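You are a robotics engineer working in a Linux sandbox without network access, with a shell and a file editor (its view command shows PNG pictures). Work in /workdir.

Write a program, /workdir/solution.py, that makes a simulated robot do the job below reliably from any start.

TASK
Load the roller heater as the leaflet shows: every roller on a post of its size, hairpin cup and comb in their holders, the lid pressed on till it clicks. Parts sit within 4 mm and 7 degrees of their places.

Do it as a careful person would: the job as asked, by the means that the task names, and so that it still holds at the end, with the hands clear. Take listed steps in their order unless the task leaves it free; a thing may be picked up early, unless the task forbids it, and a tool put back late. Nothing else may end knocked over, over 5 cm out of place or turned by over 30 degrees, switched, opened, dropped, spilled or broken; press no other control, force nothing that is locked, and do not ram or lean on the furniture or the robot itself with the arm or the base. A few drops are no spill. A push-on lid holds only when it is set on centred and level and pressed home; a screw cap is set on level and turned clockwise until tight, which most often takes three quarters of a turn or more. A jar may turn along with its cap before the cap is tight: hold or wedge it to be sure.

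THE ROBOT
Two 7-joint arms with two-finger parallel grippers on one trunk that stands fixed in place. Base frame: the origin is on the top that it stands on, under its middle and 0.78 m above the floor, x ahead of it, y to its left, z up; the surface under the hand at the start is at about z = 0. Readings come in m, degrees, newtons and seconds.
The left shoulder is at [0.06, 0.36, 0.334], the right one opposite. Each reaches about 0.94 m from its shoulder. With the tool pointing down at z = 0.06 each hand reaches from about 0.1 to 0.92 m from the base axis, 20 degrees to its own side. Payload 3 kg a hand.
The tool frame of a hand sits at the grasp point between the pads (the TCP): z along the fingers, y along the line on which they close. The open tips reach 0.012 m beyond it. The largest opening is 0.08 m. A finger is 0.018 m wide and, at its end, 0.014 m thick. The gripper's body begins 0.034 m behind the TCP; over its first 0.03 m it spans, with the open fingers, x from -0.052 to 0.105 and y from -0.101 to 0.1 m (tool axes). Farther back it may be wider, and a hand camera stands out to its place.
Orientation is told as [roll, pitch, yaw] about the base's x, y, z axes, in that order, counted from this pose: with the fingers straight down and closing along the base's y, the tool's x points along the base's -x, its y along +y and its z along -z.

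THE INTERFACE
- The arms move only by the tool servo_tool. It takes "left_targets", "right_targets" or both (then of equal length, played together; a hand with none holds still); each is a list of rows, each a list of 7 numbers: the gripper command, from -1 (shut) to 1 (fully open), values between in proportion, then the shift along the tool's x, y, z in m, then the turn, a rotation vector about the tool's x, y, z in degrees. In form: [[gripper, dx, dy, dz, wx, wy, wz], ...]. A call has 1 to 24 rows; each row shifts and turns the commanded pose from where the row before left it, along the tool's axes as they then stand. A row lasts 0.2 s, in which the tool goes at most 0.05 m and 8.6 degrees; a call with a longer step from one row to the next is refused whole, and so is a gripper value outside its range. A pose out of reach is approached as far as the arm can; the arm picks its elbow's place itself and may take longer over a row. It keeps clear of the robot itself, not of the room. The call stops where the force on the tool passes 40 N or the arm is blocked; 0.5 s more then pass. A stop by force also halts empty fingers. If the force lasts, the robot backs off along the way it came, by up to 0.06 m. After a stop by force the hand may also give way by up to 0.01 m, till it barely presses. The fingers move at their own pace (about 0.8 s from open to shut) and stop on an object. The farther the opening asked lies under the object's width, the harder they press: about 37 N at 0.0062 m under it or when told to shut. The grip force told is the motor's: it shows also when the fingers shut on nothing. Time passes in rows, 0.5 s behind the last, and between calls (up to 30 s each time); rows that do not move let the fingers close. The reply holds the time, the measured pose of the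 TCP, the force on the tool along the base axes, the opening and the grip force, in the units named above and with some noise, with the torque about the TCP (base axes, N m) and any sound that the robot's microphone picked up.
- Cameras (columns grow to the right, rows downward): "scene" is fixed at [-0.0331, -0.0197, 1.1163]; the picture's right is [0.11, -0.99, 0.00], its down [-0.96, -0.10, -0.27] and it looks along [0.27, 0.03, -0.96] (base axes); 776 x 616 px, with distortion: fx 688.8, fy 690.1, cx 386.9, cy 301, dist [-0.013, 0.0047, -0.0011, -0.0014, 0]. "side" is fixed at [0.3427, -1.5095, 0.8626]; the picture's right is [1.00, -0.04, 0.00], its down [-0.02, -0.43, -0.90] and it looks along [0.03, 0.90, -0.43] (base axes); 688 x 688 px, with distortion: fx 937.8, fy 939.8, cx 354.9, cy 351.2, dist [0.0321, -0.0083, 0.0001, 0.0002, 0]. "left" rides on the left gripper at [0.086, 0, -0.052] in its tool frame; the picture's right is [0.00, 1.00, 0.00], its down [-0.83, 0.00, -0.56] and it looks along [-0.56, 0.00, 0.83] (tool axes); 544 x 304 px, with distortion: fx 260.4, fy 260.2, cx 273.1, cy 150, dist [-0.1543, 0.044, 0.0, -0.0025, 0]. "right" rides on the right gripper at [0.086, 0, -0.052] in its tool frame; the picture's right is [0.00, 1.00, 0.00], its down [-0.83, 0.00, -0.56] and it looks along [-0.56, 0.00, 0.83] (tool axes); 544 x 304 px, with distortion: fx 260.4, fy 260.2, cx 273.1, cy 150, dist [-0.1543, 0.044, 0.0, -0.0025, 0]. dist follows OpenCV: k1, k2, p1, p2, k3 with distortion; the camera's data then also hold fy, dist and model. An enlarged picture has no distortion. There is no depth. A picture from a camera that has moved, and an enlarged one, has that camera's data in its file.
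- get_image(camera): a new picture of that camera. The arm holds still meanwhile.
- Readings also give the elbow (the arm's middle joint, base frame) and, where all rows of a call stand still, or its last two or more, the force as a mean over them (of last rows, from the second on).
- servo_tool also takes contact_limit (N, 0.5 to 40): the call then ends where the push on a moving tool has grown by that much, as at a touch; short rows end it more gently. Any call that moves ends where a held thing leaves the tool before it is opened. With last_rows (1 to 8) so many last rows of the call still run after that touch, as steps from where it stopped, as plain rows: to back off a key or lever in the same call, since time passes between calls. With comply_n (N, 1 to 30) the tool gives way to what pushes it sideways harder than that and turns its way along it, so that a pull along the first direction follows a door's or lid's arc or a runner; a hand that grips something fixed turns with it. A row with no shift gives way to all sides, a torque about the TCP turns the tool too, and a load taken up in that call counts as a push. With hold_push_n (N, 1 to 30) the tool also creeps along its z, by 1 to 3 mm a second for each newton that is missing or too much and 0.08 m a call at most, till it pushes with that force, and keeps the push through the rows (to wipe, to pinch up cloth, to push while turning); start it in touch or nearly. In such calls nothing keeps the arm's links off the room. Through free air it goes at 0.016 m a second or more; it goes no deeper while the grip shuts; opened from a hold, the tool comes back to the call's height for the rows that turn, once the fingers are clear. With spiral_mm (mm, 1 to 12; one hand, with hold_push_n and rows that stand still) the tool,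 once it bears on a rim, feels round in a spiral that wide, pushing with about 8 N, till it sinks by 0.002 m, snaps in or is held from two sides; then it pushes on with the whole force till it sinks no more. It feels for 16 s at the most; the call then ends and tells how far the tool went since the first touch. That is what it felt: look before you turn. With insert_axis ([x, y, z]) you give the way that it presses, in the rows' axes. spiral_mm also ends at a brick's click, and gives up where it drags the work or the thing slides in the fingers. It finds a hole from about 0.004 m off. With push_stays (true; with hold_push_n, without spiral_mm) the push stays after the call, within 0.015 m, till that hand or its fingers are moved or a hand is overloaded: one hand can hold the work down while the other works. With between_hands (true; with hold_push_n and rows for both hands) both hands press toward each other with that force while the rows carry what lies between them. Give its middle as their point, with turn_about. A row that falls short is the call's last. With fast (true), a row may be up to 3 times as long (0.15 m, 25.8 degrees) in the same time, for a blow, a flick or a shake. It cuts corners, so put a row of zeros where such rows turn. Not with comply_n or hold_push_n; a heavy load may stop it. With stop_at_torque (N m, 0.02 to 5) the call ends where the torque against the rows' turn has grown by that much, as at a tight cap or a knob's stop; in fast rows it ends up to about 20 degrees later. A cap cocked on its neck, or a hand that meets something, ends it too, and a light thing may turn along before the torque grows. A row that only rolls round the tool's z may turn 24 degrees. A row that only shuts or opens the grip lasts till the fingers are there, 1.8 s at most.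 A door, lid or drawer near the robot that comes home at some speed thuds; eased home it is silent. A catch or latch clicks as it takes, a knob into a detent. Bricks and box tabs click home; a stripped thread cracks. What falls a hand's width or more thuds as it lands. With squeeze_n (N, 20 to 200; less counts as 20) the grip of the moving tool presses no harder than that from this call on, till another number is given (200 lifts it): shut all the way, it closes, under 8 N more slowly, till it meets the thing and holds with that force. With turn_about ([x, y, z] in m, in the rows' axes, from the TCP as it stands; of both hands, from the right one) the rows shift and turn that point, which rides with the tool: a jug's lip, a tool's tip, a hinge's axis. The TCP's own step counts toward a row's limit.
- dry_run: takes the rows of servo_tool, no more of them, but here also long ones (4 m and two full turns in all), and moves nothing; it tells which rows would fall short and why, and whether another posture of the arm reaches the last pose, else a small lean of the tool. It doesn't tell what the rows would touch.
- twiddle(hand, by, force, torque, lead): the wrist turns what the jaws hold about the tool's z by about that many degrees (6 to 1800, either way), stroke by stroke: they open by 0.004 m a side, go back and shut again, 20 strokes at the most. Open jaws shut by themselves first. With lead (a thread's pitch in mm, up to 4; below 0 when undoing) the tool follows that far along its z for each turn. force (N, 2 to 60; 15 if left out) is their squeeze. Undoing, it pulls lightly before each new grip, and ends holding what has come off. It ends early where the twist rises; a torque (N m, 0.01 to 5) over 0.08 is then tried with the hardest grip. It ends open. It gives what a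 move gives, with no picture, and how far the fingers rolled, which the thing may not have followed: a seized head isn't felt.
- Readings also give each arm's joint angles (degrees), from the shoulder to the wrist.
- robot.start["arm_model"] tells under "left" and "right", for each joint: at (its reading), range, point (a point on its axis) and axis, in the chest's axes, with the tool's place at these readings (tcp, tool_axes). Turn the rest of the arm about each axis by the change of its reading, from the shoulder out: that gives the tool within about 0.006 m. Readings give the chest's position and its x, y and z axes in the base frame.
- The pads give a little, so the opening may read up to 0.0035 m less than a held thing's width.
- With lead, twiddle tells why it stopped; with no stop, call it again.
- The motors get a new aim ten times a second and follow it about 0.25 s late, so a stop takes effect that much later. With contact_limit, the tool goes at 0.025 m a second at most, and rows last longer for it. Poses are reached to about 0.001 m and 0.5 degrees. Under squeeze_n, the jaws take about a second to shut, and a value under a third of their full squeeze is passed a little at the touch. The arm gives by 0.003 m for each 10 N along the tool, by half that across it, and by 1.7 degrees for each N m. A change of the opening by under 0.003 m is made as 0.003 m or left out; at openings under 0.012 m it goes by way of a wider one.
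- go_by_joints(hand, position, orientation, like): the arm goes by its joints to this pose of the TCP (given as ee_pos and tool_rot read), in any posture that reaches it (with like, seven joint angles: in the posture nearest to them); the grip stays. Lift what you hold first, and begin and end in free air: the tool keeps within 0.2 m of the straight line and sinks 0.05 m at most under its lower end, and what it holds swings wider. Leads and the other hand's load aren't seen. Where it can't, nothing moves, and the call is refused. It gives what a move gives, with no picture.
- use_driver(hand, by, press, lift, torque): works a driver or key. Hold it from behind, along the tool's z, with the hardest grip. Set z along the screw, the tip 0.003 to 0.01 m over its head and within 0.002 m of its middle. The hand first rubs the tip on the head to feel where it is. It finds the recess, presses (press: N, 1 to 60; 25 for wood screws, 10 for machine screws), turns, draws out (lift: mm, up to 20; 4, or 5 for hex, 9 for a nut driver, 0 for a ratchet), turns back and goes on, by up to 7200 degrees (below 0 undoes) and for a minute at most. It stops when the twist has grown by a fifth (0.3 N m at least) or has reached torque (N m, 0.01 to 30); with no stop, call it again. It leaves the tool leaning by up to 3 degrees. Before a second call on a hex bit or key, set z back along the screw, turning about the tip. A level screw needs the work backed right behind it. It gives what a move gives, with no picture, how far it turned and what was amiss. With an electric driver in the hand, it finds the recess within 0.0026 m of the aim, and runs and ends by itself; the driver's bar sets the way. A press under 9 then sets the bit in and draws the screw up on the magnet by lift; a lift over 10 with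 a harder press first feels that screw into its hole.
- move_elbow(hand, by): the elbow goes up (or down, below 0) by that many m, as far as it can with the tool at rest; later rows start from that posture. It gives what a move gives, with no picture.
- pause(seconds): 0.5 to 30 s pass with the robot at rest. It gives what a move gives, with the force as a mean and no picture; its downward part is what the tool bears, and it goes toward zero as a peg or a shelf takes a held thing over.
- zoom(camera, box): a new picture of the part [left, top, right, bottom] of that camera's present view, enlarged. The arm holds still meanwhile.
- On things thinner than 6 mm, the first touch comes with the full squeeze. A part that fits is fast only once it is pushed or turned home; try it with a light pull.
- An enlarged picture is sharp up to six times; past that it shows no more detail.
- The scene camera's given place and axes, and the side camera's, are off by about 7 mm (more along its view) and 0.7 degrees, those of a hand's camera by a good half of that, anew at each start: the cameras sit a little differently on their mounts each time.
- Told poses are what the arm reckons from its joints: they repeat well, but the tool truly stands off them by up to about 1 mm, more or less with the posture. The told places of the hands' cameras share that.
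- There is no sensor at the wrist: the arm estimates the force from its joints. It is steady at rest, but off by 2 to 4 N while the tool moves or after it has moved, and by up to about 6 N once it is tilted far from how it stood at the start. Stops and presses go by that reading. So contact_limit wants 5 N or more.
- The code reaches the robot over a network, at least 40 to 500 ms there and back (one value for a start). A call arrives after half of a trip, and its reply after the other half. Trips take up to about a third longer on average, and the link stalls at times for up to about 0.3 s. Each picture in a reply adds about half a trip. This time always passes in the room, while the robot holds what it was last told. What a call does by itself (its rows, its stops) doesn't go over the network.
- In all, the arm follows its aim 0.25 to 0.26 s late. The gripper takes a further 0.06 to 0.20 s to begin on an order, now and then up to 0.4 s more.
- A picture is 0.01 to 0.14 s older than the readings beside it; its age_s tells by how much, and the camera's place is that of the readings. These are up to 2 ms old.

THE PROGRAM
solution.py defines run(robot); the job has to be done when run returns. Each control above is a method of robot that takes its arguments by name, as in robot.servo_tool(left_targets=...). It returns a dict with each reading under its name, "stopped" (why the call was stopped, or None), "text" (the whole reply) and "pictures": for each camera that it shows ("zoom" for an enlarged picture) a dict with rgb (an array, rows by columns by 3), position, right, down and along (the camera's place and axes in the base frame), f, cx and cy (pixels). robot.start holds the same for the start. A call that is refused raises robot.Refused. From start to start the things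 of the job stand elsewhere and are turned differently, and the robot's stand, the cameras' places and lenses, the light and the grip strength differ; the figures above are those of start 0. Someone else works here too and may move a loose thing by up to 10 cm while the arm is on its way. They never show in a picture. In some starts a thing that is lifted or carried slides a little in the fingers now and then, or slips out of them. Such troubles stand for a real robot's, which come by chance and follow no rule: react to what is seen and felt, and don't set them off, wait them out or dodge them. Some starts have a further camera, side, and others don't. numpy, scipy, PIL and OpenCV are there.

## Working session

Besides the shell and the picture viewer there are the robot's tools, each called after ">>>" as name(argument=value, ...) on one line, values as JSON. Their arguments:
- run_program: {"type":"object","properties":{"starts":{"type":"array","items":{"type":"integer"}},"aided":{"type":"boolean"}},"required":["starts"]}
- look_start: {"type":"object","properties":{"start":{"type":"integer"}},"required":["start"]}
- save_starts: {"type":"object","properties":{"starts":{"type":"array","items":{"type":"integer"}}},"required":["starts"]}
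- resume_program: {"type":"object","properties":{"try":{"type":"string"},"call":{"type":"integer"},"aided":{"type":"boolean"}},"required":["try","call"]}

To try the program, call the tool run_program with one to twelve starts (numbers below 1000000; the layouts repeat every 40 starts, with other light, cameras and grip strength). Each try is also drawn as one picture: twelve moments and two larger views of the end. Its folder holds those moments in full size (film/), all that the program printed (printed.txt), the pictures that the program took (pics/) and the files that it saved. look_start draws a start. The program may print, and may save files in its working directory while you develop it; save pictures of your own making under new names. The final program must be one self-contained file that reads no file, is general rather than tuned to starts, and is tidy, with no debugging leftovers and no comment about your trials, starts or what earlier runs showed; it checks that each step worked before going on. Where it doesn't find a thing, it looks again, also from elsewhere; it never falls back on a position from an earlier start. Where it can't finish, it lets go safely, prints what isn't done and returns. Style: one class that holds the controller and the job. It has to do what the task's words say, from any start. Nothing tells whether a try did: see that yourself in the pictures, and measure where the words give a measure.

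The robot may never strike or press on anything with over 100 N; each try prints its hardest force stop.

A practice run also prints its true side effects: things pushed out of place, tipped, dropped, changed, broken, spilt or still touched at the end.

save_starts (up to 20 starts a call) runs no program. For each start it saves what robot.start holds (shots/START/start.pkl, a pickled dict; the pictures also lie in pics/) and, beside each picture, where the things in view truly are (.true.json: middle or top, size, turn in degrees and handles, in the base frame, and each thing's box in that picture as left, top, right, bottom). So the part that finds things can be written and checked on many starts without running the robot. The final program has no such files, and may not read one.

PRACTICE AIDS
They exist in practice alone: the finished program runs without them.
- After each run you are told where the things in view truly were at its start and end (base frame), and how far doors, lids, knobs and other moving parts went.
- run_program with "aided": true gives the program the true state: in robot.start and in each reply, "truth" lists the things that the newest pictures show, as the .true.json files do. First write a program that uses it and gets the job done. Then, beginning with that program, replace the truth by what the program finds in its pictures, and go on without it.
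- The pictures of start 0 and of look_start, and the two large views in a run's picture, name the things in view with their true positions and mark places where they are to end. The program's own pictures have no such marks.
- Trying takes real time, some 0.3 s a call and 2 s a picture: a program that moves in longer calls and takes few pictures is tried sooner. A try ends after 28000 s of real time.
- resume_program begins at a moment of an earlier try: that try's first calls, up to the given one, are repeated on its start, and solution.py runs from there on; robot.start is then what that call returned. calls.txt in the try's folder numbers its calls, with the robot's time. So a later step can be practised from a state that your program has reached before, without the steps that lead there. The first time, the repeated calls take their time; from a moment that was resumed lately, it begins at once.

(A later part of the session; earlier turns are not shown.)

```bash
cd /workdir && for f in tmp/x1.py tmp/dev.py tmp/cam.py tmp/t3.py tmp/show.py tmp/mont.py tmp/x3.py; do echo "#### $f"; cat $f; done; cat shots/0/pics/000_scene.true.json | head -c 2500
```

```text
#### tmp/x1.py

import time, pickle
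np.set_printoptions(precision=4,suppress=True,linewidth=200)
class Dev(RollerLoader):
    def call(self, control, **a):
        t=time.time(); r=super().call(control,**a)
        h=a.get('hand') or ('left' if 'left_targets' in a else 'right' if 'right_targets' in a else None)
        o={k:v for k,v in a.items() if 'targets' not in k and k not in('like','position','orientation','hand')}
        if control=='dry_run': print('  dry',r['text'][:300])
        elif h: print(f"  {control[:5]} {h[0]} {o} t={r['time_s']} real={time.time()-t:.1f} p={r[h+'_ee_pos']} rot={r[h+'_tool_rot']} F={r[h+'_contact_force']} w={r[h+'_gripper_width']} g={r[h+'_grasp_force']} stop={r['stopped']}",[l for l in r['text'].split('\n') if 'sound' in l.lower() or 'click' in l.lower() or 'thud' in l.lower()])
        else: print(f"  {control} {o} real={time.time()-t:.1f}")
        return r
    def snap(self,cam,tag):
        r=self.call('get_image',camera=cam)
        self.shots.append(dict(tag=tag,cam=cam,pic=r['pictures'][cam],truth=r.get('truth'),tools={h:self.tool(h) for h in HANDS},w={h:self.width(h) for h in HANDS}))
        print('  SNAP',len(self.shots)-1,tag); return r
    def refresh(self,thing,r):
        H,T=from_truth(r['truth']); c=[t for t in T if t.kind==thing.kind]
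        if not c: print('not in truth'); return None
        return min(c,key=lambda t:apart(t.frame,thing.frame)[0]).frame
    def take(self,thing,plan):
        h=plan.hand; print('TAKE',thing.kind,thing.frame[:3,3],h,'cost %.1f gap %.0f room %.0f'%(plan.cost,plan.gap*1e3,plan.room*1e3),np.degrees(plan.low).round())
        self.travel(h,self.joints(h) if True else PARK); self.travel(OTHER[h],plan.mate); self.grip(h,plan.opening); self.travel(h,plan.q)
        f=self.refresh(thing,self.snap(h,'hover '+thing.kind)); print('  truth shift',None if f is None else f[:3,3]-thing.frame[:3,3])
        self.reachable(h,[plan.goal])
        self.move(h,moved(plan.goal,0.04*Z)); f=self.refresh(thing,self.snap(h,'near '+thing.kind))
        if f is not None and apart(f,thing.frame)[0]>.003:
            print('MOVED',f[:3,3]-thing.frame[:3,3]); thing.frame=f; self.move(h,plan.above); raise Setback('moved')
        self.move(h,plan.goal,contact_limit=10); self.grip(h,0,squeeze_n=40)
        self.load[h]=SimpleNamespace(thing=thing,grip=np.linalg.inv(self.tool(h))@thing.frame,width=self.width(h))
        self.load[h].grip[1,3]=0
        self.move(h,plan.above); self.check_load(h)
    def put(self,h,plan,goal,push=7):
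        thing=self.load[h].thing; print('PUT',thing.kind,goal[:3,3],'cost %.1f gap %.0f room %.0f'%(plan.cost,plan.gap*1e3,plan.room*1e3))
        self.travel(h,plan.q); r=self.snap(h,'over '+thing.kind)
        g=goal@np.linalg.inv(self.load[h].grip)
        self.move(h,moved(g,(self.tool(h)[2,3]-g[2,3]-.015)*Z))
        self.servo(h,moved(g,-.004*Z),step=.005,contact_limit=push); print('  DEPTH',self.tool(h)[:3,3]-g[:3,3])
        if thing.kind=='lid' and push>7:
            r=self.call('servo_tool',**{h+'_targets':self.rows(h,[self.aim[h]],1)*10},hold_push_n=28); self.aim[h]=self.tool(h); print(r['text']); print('  DEPTH',self.tool(h)[:3,3]-g[:3,3])
        self.snap(h,'seated '+thing.kind)
        self.grip(h,self.span(thing.kind)+.006); self.load[h]=None; thing.frame=goal
        self.move(h,moved(self.tool(h),.06*Z)); r=self.snap(h,'after '+thing.kind); f=self.refresh(thing,r); print('  rel',None if f is None else (np.linalg.inv(self.heater)@f)[:3,3])
    def seat(self,h):
        t=self.load[h].thing; plan=next(self.seatings(h,t,np.linalg.inv(self.load[h].grip)))
        self.put(h,plan,self.seat_frame(t.kind,plan.seat)@spun(plan.spin),12 if t.kind=='lid' else 7); t.seat=plan.seat
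    def hand_over(self,a,m):
        b=OTHER[a]; t=self.load[a].thing; print('MEET',m.cost,m.top[:3,0],np.degrees(m.offer.low).round(),np.degrees(m.take.low).round())
        self.travel(b,PARK); self.travel(a,m.offer.low); self.grip(b,self.span(t.kind)+.016); self.travel(b,m.take.q)
        self.snap(a,'offer'); self.snap(b,'taker')
        f=self.tool(a)@self.load[a].grip
        self.move(b,f@m.top,contact_limit=10); self.snap('side','meet'); self.snap(b,'taker near'); self.grip(b,0,squeeze_n=40)
        self.load[b]=SimpleNamespace(thing=t,grip=np.linalg.inv(m.top),width=self.width(b))
        self.grip(a,self.span(t.kind)+.016); self.load[a]=None
        self.move(a,self.tool(a)@pose(-.06*Z)); self.travel(a,PARK); return b
    def look(self):
        for h in HANDS: self.travel(h,PARK)
        r=self.snap('scene','survey'); return r
    def job(self):
        self.shots=[]
        self.heater,self.things=from_truth(self.state['truth']); self.mat=pose(self.heater[:3,3]+[.025,0,0])
        for h in HANDS: self.move(h,moved(self.tool(h),[-.08,0,.1]),.045)
        self.look()
        for kind in (*ROLLERS,'cup','comb','lid'):
            for t in sorted([t for t in self.things if t.kind==kind],key=self.lying):
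              for attempt in range(3):
                try:
                    if kind=='comb' and attempt==0:
                        lid=[x for x in self.things if x.kind=='lid'][0]; p=next(self.picks(lid,self.top_grasps('lid'))); self.take(lid,p)
                        goal=moved(lid.frame,.05*X); pl=next(self.placings(p.hand,lid,p.grasp,[goal],.04)); self.put(p.hand,pl,goal)
                    if self.lying(t):
                        good=[(g,c+2*min(x[1] for x in k)) for g,c in self.side_grasps(t) for k in [self.takeovers(kind,g)] if k]
                        p,m=next((p,M[0]) for p in self.picks(t,good) for M in [self.meetings(p.hand,kind,p.grasp)] if M); self.take(t,p); h=self.hand_over(p.hand,m)
                    else:
                        p=next(self.picks(t,self.top_grasps(kind))); self.take(t,p); h=p.hand
                    self.seat(h); break
                except Setback as e:
                    print('SETBACK',e)
                    if 'moved' not in str(e): raise
            self.look()
def run(robot):
    d=Dev(robot)
    try: d.job()
    finally: pickle.dump(d.shots,open('shots.pkl','wb'))
#### tmp/dev.py
KINDS={'large hair roller':'large','medium hair roller':'medium','small hair roller':'small','hairpin cup':'cup','setting comb':'comb','clear heater lid':'lid'}
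def from_truth(truth):
    things=[]; heater=None
    for t in truth:
        if t['name']=='roller heater': heater=pose([t['centre'][0],t['centre'][1],MAT_TOP])@spun(t['yaw']+90)
        if t['name'] not in KINDS: continue
        k=KINDS[t['name']]; c=np.array(t['centre'],float)
        if t['tilt']>45:
            a=np.radians(t['yaw']+90); f=along_axis(c,np.array([np.cos(a),np.sin(a),0]))
        elif k=='lid': f=pose(c-0.010*Z)@spun(t['yaw']+90)
        elif k=='comb': f=pose(c)@spun(t['yaw']+90)
        else: f=pose(c)
        things.append(SimpleNamespace(kind=k,frame=f,seat=None))
    return heater,things
#### tmp/cam.py
import numpy as np, cv2, json, pickle, glob
from scipy.spatial.transform import Rotation as Rot
def load(path):
    d=json.load(open(path.replace('.png','.json')))
    for k in ('position','right','down','along'): d[k]=np.array(d[k],float)
    d['rgb']=cv2.imread(path)[:,:,::-1].copy()
    return d
def project(p,X,corr=None):
    X=np.asarray(X,float); M=np.array([p['right'],p['down'],p['along']])
    c=(X-p['position'])@M.T
    if corr is not None: c=(c-corr[:3])@Rot.from_rotvec(corr[3:]).as_matrix()
    x,y=c[...,0]/c[...,2],c[...,1]/c[...,2]
    if 'dist' in p:
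        k1,k2,p1,p2,k3=p['dist']; r2=x*x+y*y; g=1+k1*r2+k2*r2*r2+k3*r2**3
        x,y=x*g+2*p1*x*y+p2*(r2+2*x*x), y*g+p1*(r2+2*y*y)+2*p2*x*y
    return np.stack([p['cx']+p['f']*x,p['cy']+p.get('fy',p['f'])*y],-1)
def rect(p,z,x0,x1,y0,y1,res,corr=None,grid=0.01):
    xs=np.arange(x1,x0,-res); ys=np.arange(y1,y0,-res)
    X=np.stack(np.broadcast_arrays(xs[:,None],ys[None,:],z),-1)
    uv=project(p,X,corr).astype(np.float32)
    return cv2.remap(p['rgb'],uv[...,0],uv[...,1],cv2.INTER_CUBIC)
#### tmp/t3.py
import sys,json,pickle,time
exec(''.join(open(f).read() for f in ('src/a_head.py','src/c_motion.py','src/e_job.py'))); exec(open('tmp/dev.py').read())
np.set_printoptions(precision=3,suppress=True,linewidth=170)
def make(s):
    st=pickle.load(open(f'shots/{s}/start.pkl','rb')); R=RollerLoader(SimpleNamespace(start=st))
    R.heater,R.things=from_truth(json.load(open(f'shots/{s}/pics/000_scene.true.json'))['things']); R.mat=pose(R.heater[:3,3]+[.025,0,0])
    for h in HANDS: R.state[h+'_joint angles']=np.degrees(PARK)
    return R
def d(p): return f"{p.hand[0]} cost {p.cost:.1f} gap {p.gap*1000:.0f} room {p.room*1000:.0f} q {np.degrees(p.low).round().astype(int).tolist()} park {np.degrees(p.mate[0]):.0f}"
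if __name__=='__main__':
  for s in map(int,sys.argv[1:]):
    R=make(s); t0=time.time()
    for kind in ROLLERS:
        for t in sorted([t for t in R.things if t.kind==kind],key=R.lying):
            near=np.hypot(t.frame[0,3]-.06,t.frame[1,3]+.36)<.24
            if R.lying(t):
                G=R.side_grasps(t); good=[(g,c+min(x[1] for x in k)) for g,c in G for k in [R.takeovers(kind,g)] if k]
                p=next(R.picks(t,good),None); line=f'{s} {kind} {t.frame[:2,3]} top->{t.frame[0,2]:.0f} {len(good)}/{len(G)} '
                if p:
                    m=R.meetings(p.hand,kind,p.grasp); print(line,d(p),'lean %.0f'%np.degrees(np.arcsin(-p.grasp[2,2])),'cam %.0f'%p.grasp[2,0],'meet',len(m),(round(m[0].cost,1),np.degrees(m[0].offer.low).round(),np.degrees(m[0].take.low).round(),m[0].take.goal[:3,2]) if m else None)
                else:
                    p=next(R.picks(t,G),None); print(line,'NO GOOD; any:',d(p) if p else None)
            elif near:
                p=next(R.picks(t,R.top_grasps(kind)),None); print(s,kind,t.frame[:2,3],'standing',d(p) if p else 'NONE', 'lean %.0f'%np.degrees(np.arccos(-p.grasp[2,2])) if p else '')
            t.seat=R.free_seats(kind)[0]; t.frame=R.seat_frame(kind,t.seat)
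    print('   t %.1f'%(time.time()-t0),flush=True)
#### tmp/show.py
import sys,pickle,cv2,numpy as np
S=pickle.load(open(sys.argv[1]+'/shots.pkl','rb')); cols=int(sys.argv[2]); out=[]
if len(sys.argv)==3:
    print([(i,s['tag']) for i,s in enumerate(S)]); sys.exit()
for i in map(int,sys.argv[3:]):
    im=cv2.resize(S[i]['pic']['rgb'][:,:,::-1],(544,304)).copy(); cv2.putText(im,f"{i} {S[i]['tag']}",(3,14),0,.5,(0,255,255)); out.append(im)
while len(out)%cols: out.append(out[0]*0)
cv2.imwrite('tmp/m0.png',np.vstack([np.hstack(out[i:i+cols]) for i in range(0,len(out),cols)]))
#### tmp/mont.py
import cv2, numpy as np, sys
def mont(files, out, cols, w):
    ims=[]
    for f in files:
        im=cv2.imread(f)
        if im is None: im=np.zeros((616,776,3),np.uint8)
        ims.append((f,im))
    h=int(w*ims[0][1].shape[0]/ims[0][1].shape[1])
    t=[]
    for f,im in ims:
        im=cv2.resize(im,(w,h),interpolation=cv2.INTER_AREA)
        cv2.putText(im,f[-28:],(3,12),0,0.4,(0,255,255),1)
        t.append(im)
    while len(t)%cols: t.append(np.zeros_like(t[0]))
    cv2.imwrite(out,np.vstack([np.hstack(t[i:i+cols]) for i in range(0,len(t),cols)]))
if __name__=='__main__':
    mont(sys.argv[4:],sys.argv[1],int(sys.argv[2]),int(sys.argv[3]))
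#### tmp/x3.py
    def probe(self,h,goals):
        rows=[];now=self.aim[h]
        for g in goals:
            c=np.linalg.inv(now)@g; rows.append([0.0,*c[:3,3].tolist(),*np.degrees(rotvec(c[:3,:3])).tolist()]); now=g
        return self.robot.dry_run(**{h+'_targets':rows})['text']
    def job(self):
        import re
        self.shots=[]
        self.heater,self.things=from_truth(self.state['truth']); self.mat=pose(self.heater[:3,3]+[.025,0,0])
        for h in HANDS: self.move(h,moved(self.tool(h),[-.08,0,.1]),.045)
        for h in HANDS: self.travel(h,PARK)
        h='left'; S=self.solids()+self.floor(); B=np.array([.06,-.36,0]); self.grip(h,.04)
        def T(r,phi,z,mode,lean=0):
            u=np.array([np.cos(np.radians(phi)),np.sin(np.radians(phi)),0])
            return pose(B+r*u+z*Z)@spun(phi)@spun(lean,Y)@spun(mode)@pose((0,0,0),DOWN)
        for park in (2,3):
          self.travel('left',PARK); self.travel('right',PARKS[park])
          for mode in (180,-90,0):
            for phi in (-10,15,40,65,90):
                g=T(.3,phi,.2,mode); pl=self.approach(h,g,g,S,[PARKS[park]])
                if not pl: print('no start',mode,phi); continue
                try: self.travel(h,pl.q)
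                except Setback as e: print(e); continue
                for z,lean in ((.02,0),(.055,0),(.09,0),(.055,24)):
                    t=self.probe(h,[T(.3,phi,z,mode,lean),T(.09,phi,z,mode,lean)])
                    m=re.search(r'row (\d): ([^;]*); short by ([\d.]+) m and ([\d.]+)',t)
                    self.shots.append((park,mode,phi,z,lean,self.joints(h),self.aim[h],t))
                    print('ORA',park,mode,phi,z,lean,(m.group(1),m.group(2)[-16:],round(.09+float(m.group(3)),3),m.group(4)) if m else t)
def run(robot):
    d=Dev(robot)
    try: d.job()
    finally: pickle.dump(d.shots,open('shots.pkl','wb'))
{"time_s": 0.0, "things": [{"name": "roller heater", "centre": [0.343, 0.102, 0.052], "size": [0.28, 0.22, 0.085], "yaw": -89.0, "tilt": 0, "foot_top_z": [0.009, 0.094], "box": [245, 186, 427, 329]}, {"name": "large hair roller", "centre": [0.265, -0.239, 0.04], "size": [0.04, 0.04, 0.062], "yaw": -89.0, "tilt": 0, "foot_top_z": [0.009, 0.071], "box": [527, 303, 560, 337]}, {"name": "large hair roller", "centre": [0.334, -0.093, 0.04], "size": [0.04, 0.04, 0.062], "yaw": -89.0, "tilt": 0, "foot_top_z": [0.009, 0.071], "box": [442, 253, 470, 288]}, {"name": "large hair roller", "centre": [0.407, -0.164, 0.04], "size": [0.04, 0.04, 0.062], "yaw": -89.0, "tilt": 0, "foot_top_z": [0.009, 0.071], "box": [487, 215, 517, 250]}, {"name": "large hair roller", "centre": [0.478, -0.091, 0.04], "size": [0.04, 0.04, 0.062], "yaw": -89.0, "tilt": 0, "foot_top_z": [0.009, 0.071], "box": [447, 170, 475, 208]}, {"name": "medium hair roller", "centre": [0.173, -0.178, 0.016], "size": [0.032, 0.032, 0.062], "yaw": 92.0, "tilt": 89, "foot_top_z": [-0.001, 0.032], "box": [489, 354, 510, 396]}, {"name": "medium hair roller", "centre": [0.222, -0.328, 0.04], "size": [0.032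, 0.032, 0.062], "yaw": -114.0, "tilt": 0, "foot_top_z": [0.009, 0.071], "box": [583, 338, 614, 365]}, {"name": "medium hair roller", "centre": [0.479, -0.162, 0.04], "size": [0.032, 0.032, 0.062], "yaw": -89.0, "tilt": 0, "foot_top_z": [0.009, 0.071], "box": [491, 176, 516, 209]}, {"name": "small hair roller", "centre": [0.174, -0.24, 0.012], "size": [0.025, 0.025, 0.062], "yaw": -88.0, "tilt": 89, "foot_top_z": [-0.006, 0.03], "box": [529, 359, 546, 400]}, {"name": "small hair roller", "centre": [0.335, -0.165, 0.04], "size": [0.025, 0.025, 0.062], "yaw": -89.0, "tilt": 0, "foot_top_z": [0.009, 0.071], "box": [490, 261, 510, 287]}, {"name": "small hair roller", "centre": [0.406, -0.092, 0.04], "size": [0.025, 0.025, 0.062], "yaw": -89.0, "tilt": 0, "foot_top_z": [0.009, 0.071], "box": [450, 216, 468, 243]}, {"name": "hairpin cup", "centre": [0.409, -0.236, 0.032], "size": [0.045, 0.045, 0.046], "yaw": -89.0, "tilt": 0, "foot_top_z": [0.009, 0.055], "box": [528, 221, 560, 255]}, {"name": "setting comb", "centre": [0.252, 0.38, 0.029], "size": [0.12, 0.005, 0.04], "yaw": -89.0, "tilt": 0, "foot_top_z": [0.009, 0.049], "box": [122, 284, 201, 298]}, {"name": "clear heater lid", "centre": [0.397, 0.405, 0.062], "size": [0.262, 0.166, 0.105], "yaw": -89.0, "tilt": 0, "foot_top_z": [0.009, 0.114], "box": [65, 143, 2
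```

View /workdir/start0/pics/000_scene.png

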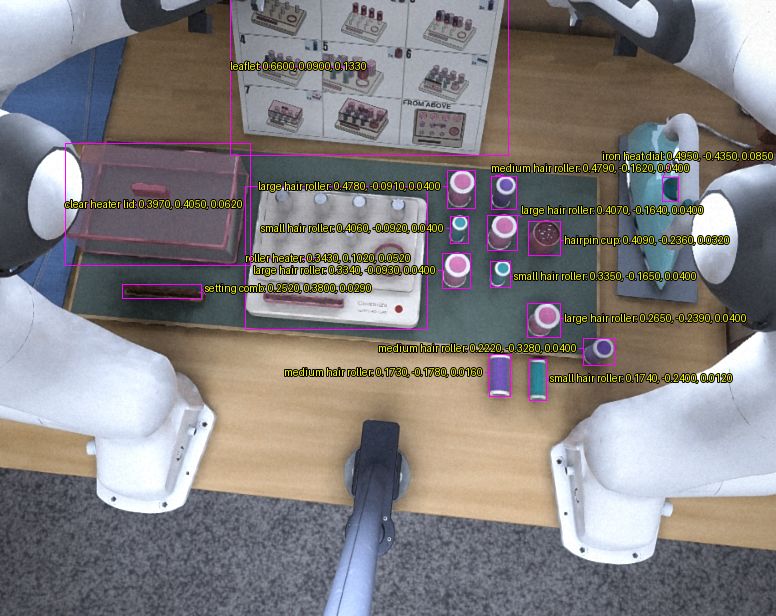

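```bash
cd /workdir && python tmp/show.py runs/010_start32 3 && python tmp/show.py runs/010_start7 3 && python tmp/show.py runs/008_start7 3; ls runs/005_start0/pics runs/006_start7/pics
```

```text
[(0, 'survey'), (1, 'hover large'), (2, 'near large'), (3, 'over large'), (4, 'seated large'), (5, 'after large'), (6, 'hover large'), (7, 'near large'), (8, 'over large'), (9, 'seated large'), (10, 'after large'), (11, 'hover large'), (12, 'near large'), (13, 'over large'), (14, 'seated large'), (15, 'after large'), (16, 'hover large'), (17, 'near large'), (18, 'over large'), (19, 'seated large'), (20, 'after large'), (21, 'survey'), (22, 'hover medium'), (23, 'near medium'), (24, 'over medium'), (25, 'seated medium'), (26, 'after medium'), (27, 'hover medium'), (28, 'near medium'), (29, 'over medium'), (30, 'seated medium'), (31, 'after medium'), (32, 'hover medium'), (33, 'near medium'), (34, 'offer'), (35, 'taker'), (36, 'meet'), (37, 'taker near'), (38, 'over medium'), (39, 'seated medium'), (40, 'after medium'), (41, 'survey'), (42, 'hover small'), (43, 'near small'), (44, 'over small'), (45, 'seated small'), (46, 'after small'), (47, 'hover small'), (48, 'near small'), (49, 'offer'), (50, 'taker'), (51, 'meet'), (52, 'taker near'), (53, 'hover small'), (54, 'near small'), (55, 'hover small'), (56, 'near small'), (57, 'offer'), (58, 'taker'), (59, 'meet'), (60, 'taker near')]
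[(0, 'survey'), (1, 'hover large'), (2, 'near large'), (3, 'over large'), (4, 'seated large'), (5, 'after large'), (6, 'hover large'), (7, 'near large'), (8, 'over large'), (9, 'seated large'), (10, 'after large'), (11, 'hover large'), (12, 'near large'), (13, 'over large'), (14, 'seated large'), (15, 'after large'), (16, 'hover large'), (17, 'near large'), (18, 'over large'), (19, 'seated large'), (20, 'after large'), (21, 'survey'), (22, 'hover medium'), (23, 'near medium'), (24, 'over medium'), (25, 'seated medium'), (26, 'after medium'), (27, 'hover medium'), (28, 'near medium'), (29, 'hover medium'), (30, 'near medium'), (31, 'over medium'), (32, 'seated medium'), (33, 'after medium'), (34, 'hover medium'), (35, 'near medium'), (36, 'offer'), (37, 'taker'), (38, 'meet'), (39, 'taker near'), (40, 'over medium'), (41, 'seated medium'), (42, 'after medium'), (43, 'survey'), (44, 'hover small'), (45, 'near small'), (46, 'over small'), (47, 'seated small'), (48, 'after small'), (49, 'hover small')]
[(0, 'survey'), (1, 'hover large'), (2, 'near large'), (3, 'over large'), (4, 'seated large'), (5, 'after large'), (6, 'hover large'), (7, 'near large'), (8, 'over large'), (9, 'seated large'), (10, 'after large'), (11, 'hover large'), (12, 'near large'), (13, 'over large'), (14, 'seated large'), (15, 'after large'), (16, 'survey'), (17, 'hover medium'), (18, 'near medium'), (19, 'over medium'), (20, 'seated medium'), (21, 'after medium'), (22, 'hover medium'), (23, 'near medium'), (24, 'over medium'), (25, 'seated medium'), (26, 'after medium')]
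runs/005_start0/pics:
000_left.json
000_left.png
000_right.json
000_right.png
000_scene.json
000_scene.png
000_side.json
000_side.png
003_right.json
003_right.png
004_zoom.json
004_zoom.png
007_zoom.json
007_zoom.png
008_right.json
008_right.png
010_right.json
010_right.png
011_zoom.json
011_zoom.png
014_right.json
014_right.png
015_zoom.json
015_zoom.png
017_right.json
017_right.png
024_scene.json
024_scene.png
025_side.json
025_side.png

runs/006_start7/pics:
000_left.json
000_left.png
000_right.json
000_right.png
000_scene.json
000_scene.png
000_side.json
000_side.png
006_left.json
006_left.png
007_zoom.json
007_zoom.png
008_zoom.json
008_zoom.png
012_left.json
012_left.png
013_zoom.json
013_zoom.png
014_zoom.json
014_zoom.png
015_zoom.json
015_zoom.png
019_left.json
019_left.png
020_zoom.json
020_zoom.png
021_zoom.json
021_zoom.png
024_zoom.json
024_zoom.png
025_zoom.json
025_zoom.png
026_zoom.json
026_zoom.png
027_zoom.json
027_zoom.png
028_zoom.json
028_zoom.png
029_zoom.json
029_zoom.png
030_scene.json
030_scene.png
033_right.json
033_right.png
034_zoom.json
034_zoom.png
038_right.json
038_right.png
039_zoom.json
039_zoom.png
041_zoom.json
041_zoom.png
045_right.json
045_right.png
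046_zoom.json
046_zoom.png
051_right.json
051_right.png
052_zoom.json
052_zoom.png
```

```bash
cd /workdir && python tmp/show.py runs/010_start32 3 0 1 2 3 4 5 32 33 35 42 43 44
```

```text
(no output)
```

View /workdir/tmp/m0.png

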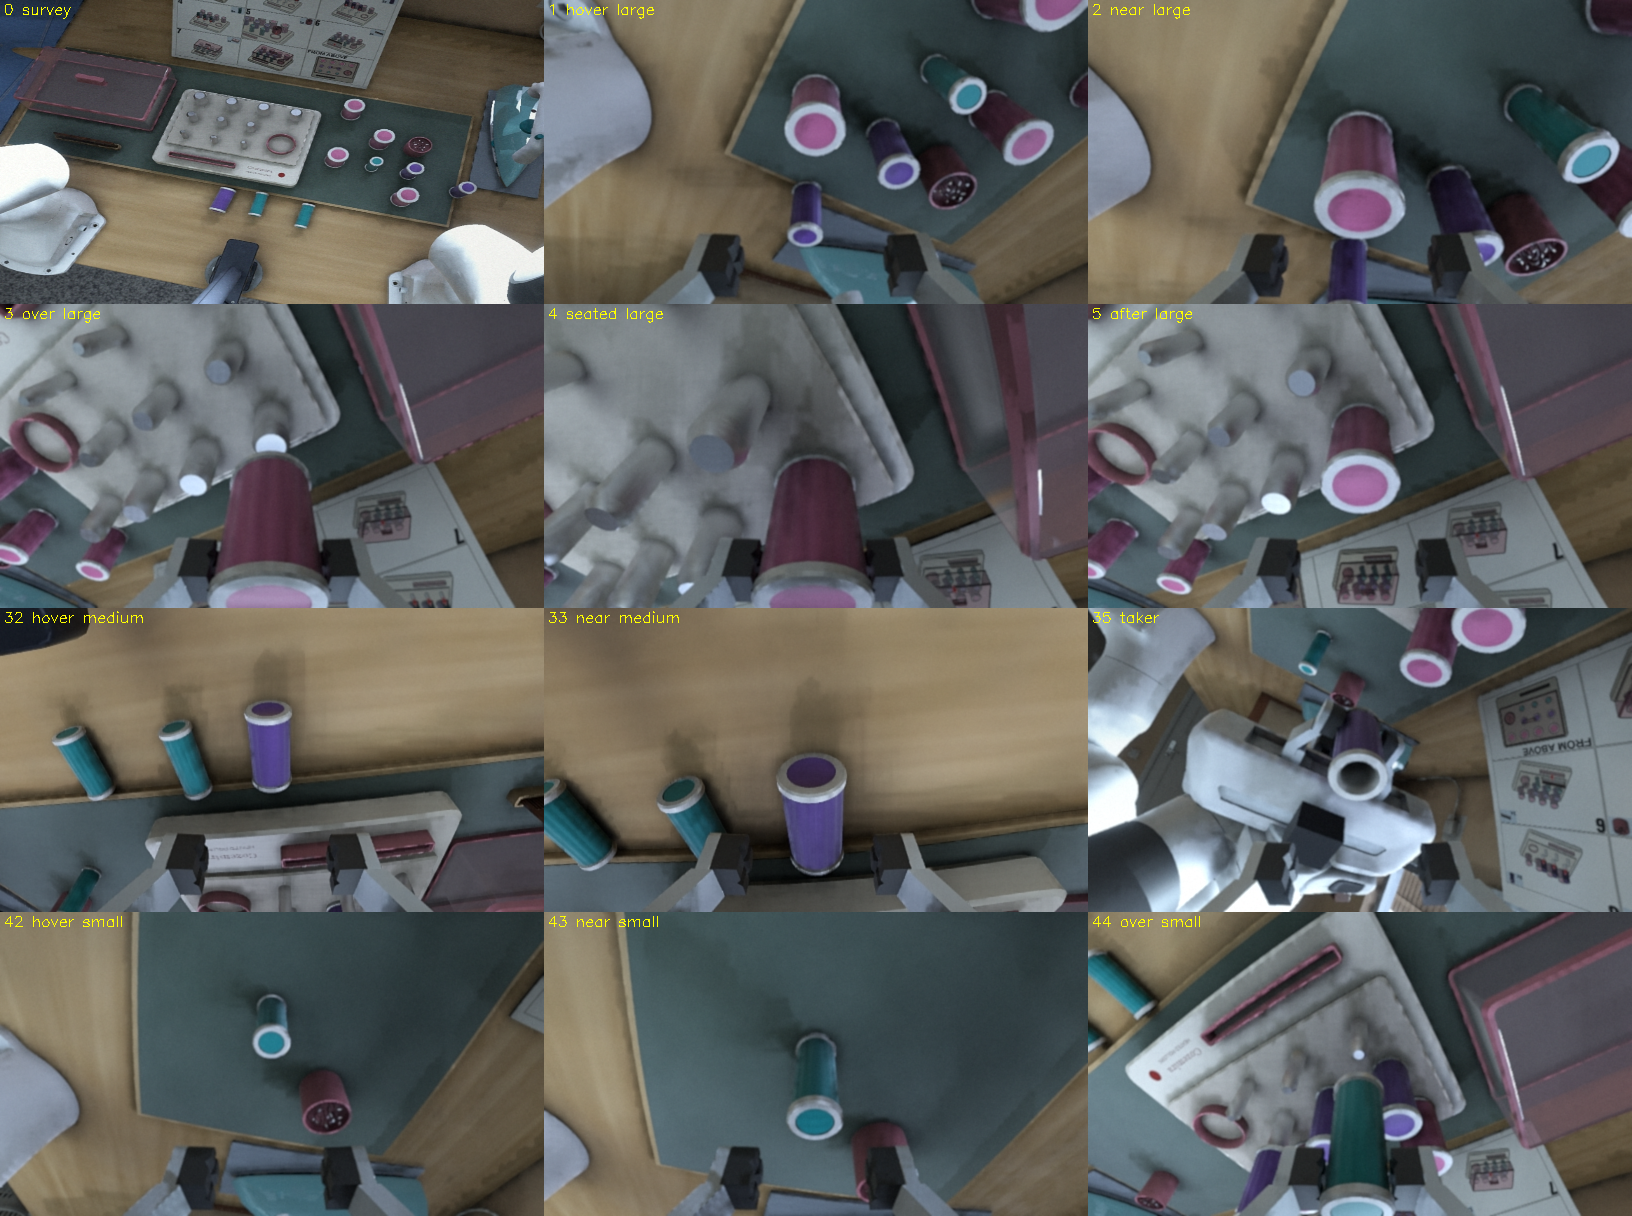

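```bash
cd /workdir && grep -n -E "MOVED|SETBACK|truth shift|Error|DEPTH|rel " runs/010_start7/printed.txt runs/010_start32/printed.txt | cut -c1-200 | head -90; tail -5 runs/010_start7/printed.txt | cut -c1-400; ls runs/010_start7
```

```text
runs/010_start7/printed.txt:14:  truth shift [0. 0. 0.]
runs/010_start7/printed.txt:28:  DEPTH [ 0.0005 -0.0003 -0.0003]
runs/010_start7/printed.txt:35:  rel [0.071 0.093 0.072]
runs/010_start7/printed.txt:43:  truth shift [0. 0. 0.]
runs/010_start7/printed.txt:57:  DEPTH [ 0.0005  0.0003 -0.0006]
runs/010_start7/printed.txt:64:  rel [0.071 0.03  0.072]
runs/010_start7/printed.txt:70:  truth shift [0. 0. 0.]
runs/010_start7/printed.txt:84:  DEPTH [ 0.0001  0.0005 -0.0002]
runs/010_start7/printed.txt:91:  rel [ 0.072 -0.031  0.072]
runs/010_start7/printed.txt:97:  truth shift [0. 0. 0.]
runs/010_start7/printed.txt:111:  DEPTH [0.0005 0.0004 0.0001]
runs/010_start7/printed.txt:118:  rel [ 0.072 -0.093  0.072]
runs/010_start7/printed.txt:128:  truth shift [0. 0. 0.]
runs/010_start7/printed.txt:142:  DEPTH [-0.0003 -0.0001  0.0001]
runs/010_start7/printed.txt:149:  rel [0.018 0.093 0.072]
runs/010_start7/printed.txt:156:  truth shift [0. 0. 0.]
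runs/010_start7/printed.txt:161:MOVED [-0.011  0.079  0.   ]
runs/010_start7/printed.txt:163:SETBACK moved
runs/010_start7/printed.txt:168:  truth shift [0. 0. 0.]
runs/010_start7/printed.txt:183:  DEPTH [0.0005 0.0005 0.    ]
runs/010_start7/printed.txt:190:  rel [0.019 0.037 0.072]
runs/010_start7/printed.txt:199:  truth shift [0. 0. 0.]
runs/010_start7/printed.txt:232:  DEPTH [ 0.      0.0003 -0.0017]
runs/010_start7/printed.txt:239:  rel [ 0.018 -0.02   0.072]
runs/010_start7/printed.txt:250:  truth shift [0. 0. 0.]
runs/010_start7/printed.txt:264:  DEPTH [ 0.0003 -0.0002 -0.0001]
runs/010_start7/printed.txt:271:  rel [-0.033  0.093  0.072]
runs/010_start7/printed.txt:278:  truth shift [0. 0. 0.]
runs/010_start7/printed.txt:281:SETBACK the left hand ended 23 mm from its goal (None)
runs/010_start32/printed.txt:14:  truth shift [0. 0. 0.]
runs/010_start32/printed.txt:28:  DEPTH [ 0.0004 -0.0004  0.0002]
runs/010_start32/printed.txt:35:  rel [0.072 0.093 0.072]
runs/010_start32/printed.txt:43:  truth shift [0. 0. 0.]
runs/010_start32/printed.txt:57:  DEPTH [-0.      0.0005  0.0002]
runs/010_start32/printed.txt:64:  rel [0.072 0.031 0.072]
runs/010_start32/printed.txt:70:  truth shift [0. 0. 0.]
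runs/010_start32/printed.txt:84:  DEPTH [ 0.0006  0.0001 -0.0003]
runs/010_start32/printed.txt:91:  rel [ 0.072 -0.031  0.072]
runs/010_start32/printed.txt:97:  truth shift [0. 0. 0.]
runs/010_start32/printed.txt:111:  DEPTH [ 0.0007  0.0005 -0.0004]
runs/010_start32/printed.txt:118:  rel [ 0.072 -0.093  0.072]
runs/010_start32/printed.txt:128:  truth shift [0. 0. 0.]
runs/010_start32/printed.txt:142:  DEPTH [0.     0.0002 0.    ]
runs/010_start32/printed.txt:149:  rel [0.018 0.093 0.072]
runs/010_start32/printed.txt:156:  truth shift [0. 0. 0.]
runs/010_start32/printed.txt:170:  DEPTH [ 0.0001 -0.0005  0.0003]
runs/010_start32/printed.txt:177:  rel [0.018 0.036 0.072]
runs/010_start32/printed.txt:184:  truth shift [0. 0. 0.]
runs/010_start32/printed.txt:224:  DEPTH [0.0004 0.0001 0.0438]
runs/010_start32/printed.txt:231:  rel [ 0.018 -0.021  0.116]
runs/010_start32/printed.txt:241:  truth shift [0. 0. 0.]
runs/010_start32/printed.txt:255:  DEPTH [ 0.0003 -0.0002  0.0002]
runs/010_start32/printed.txt:262:  rel [-0.033  0.093  0.072]
runs/010_start32/printed.txt:268:  truth shift [0. 0. 0.]
runs/010_start32/printed.txt:297:SETBACK go_by_joints was refused: it found no way there; nothing moved
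runs/010_start32/printed.txt:307:  truth shift [0.008 0.09  0.   ]
runs/010_start32/printed.txt:312:MOVED [0.008 0.09  0.   ]
runs/010_start32/printed.txt:314:SETBACK moved
runs/010_start32/printed.txt:319:  truth shift [0. 0. 0.]
runs/010_start32/printed.txt:347:SETBACK no clear way for the left arm
    self.move(h,moved(plan.goal,0.04*Z)); f=self.refresh(thing,self.snap(h,'near '+thing.kind))
    ~~~~~~~~~^^^^^^^^^^^^^^^^^^^^^^^^^^^
  File "solution.py", line 339, in move
    raise Setback(f"the {hand} hand ended {distance * 1000:.0f} mm from its goal ({stopped})")
<run_path>.Setback: the left hand ended 23 mm from its goal (None)
calls.txt
film
film.png
pics
printed.txt
shots.pkl
solution.py
```

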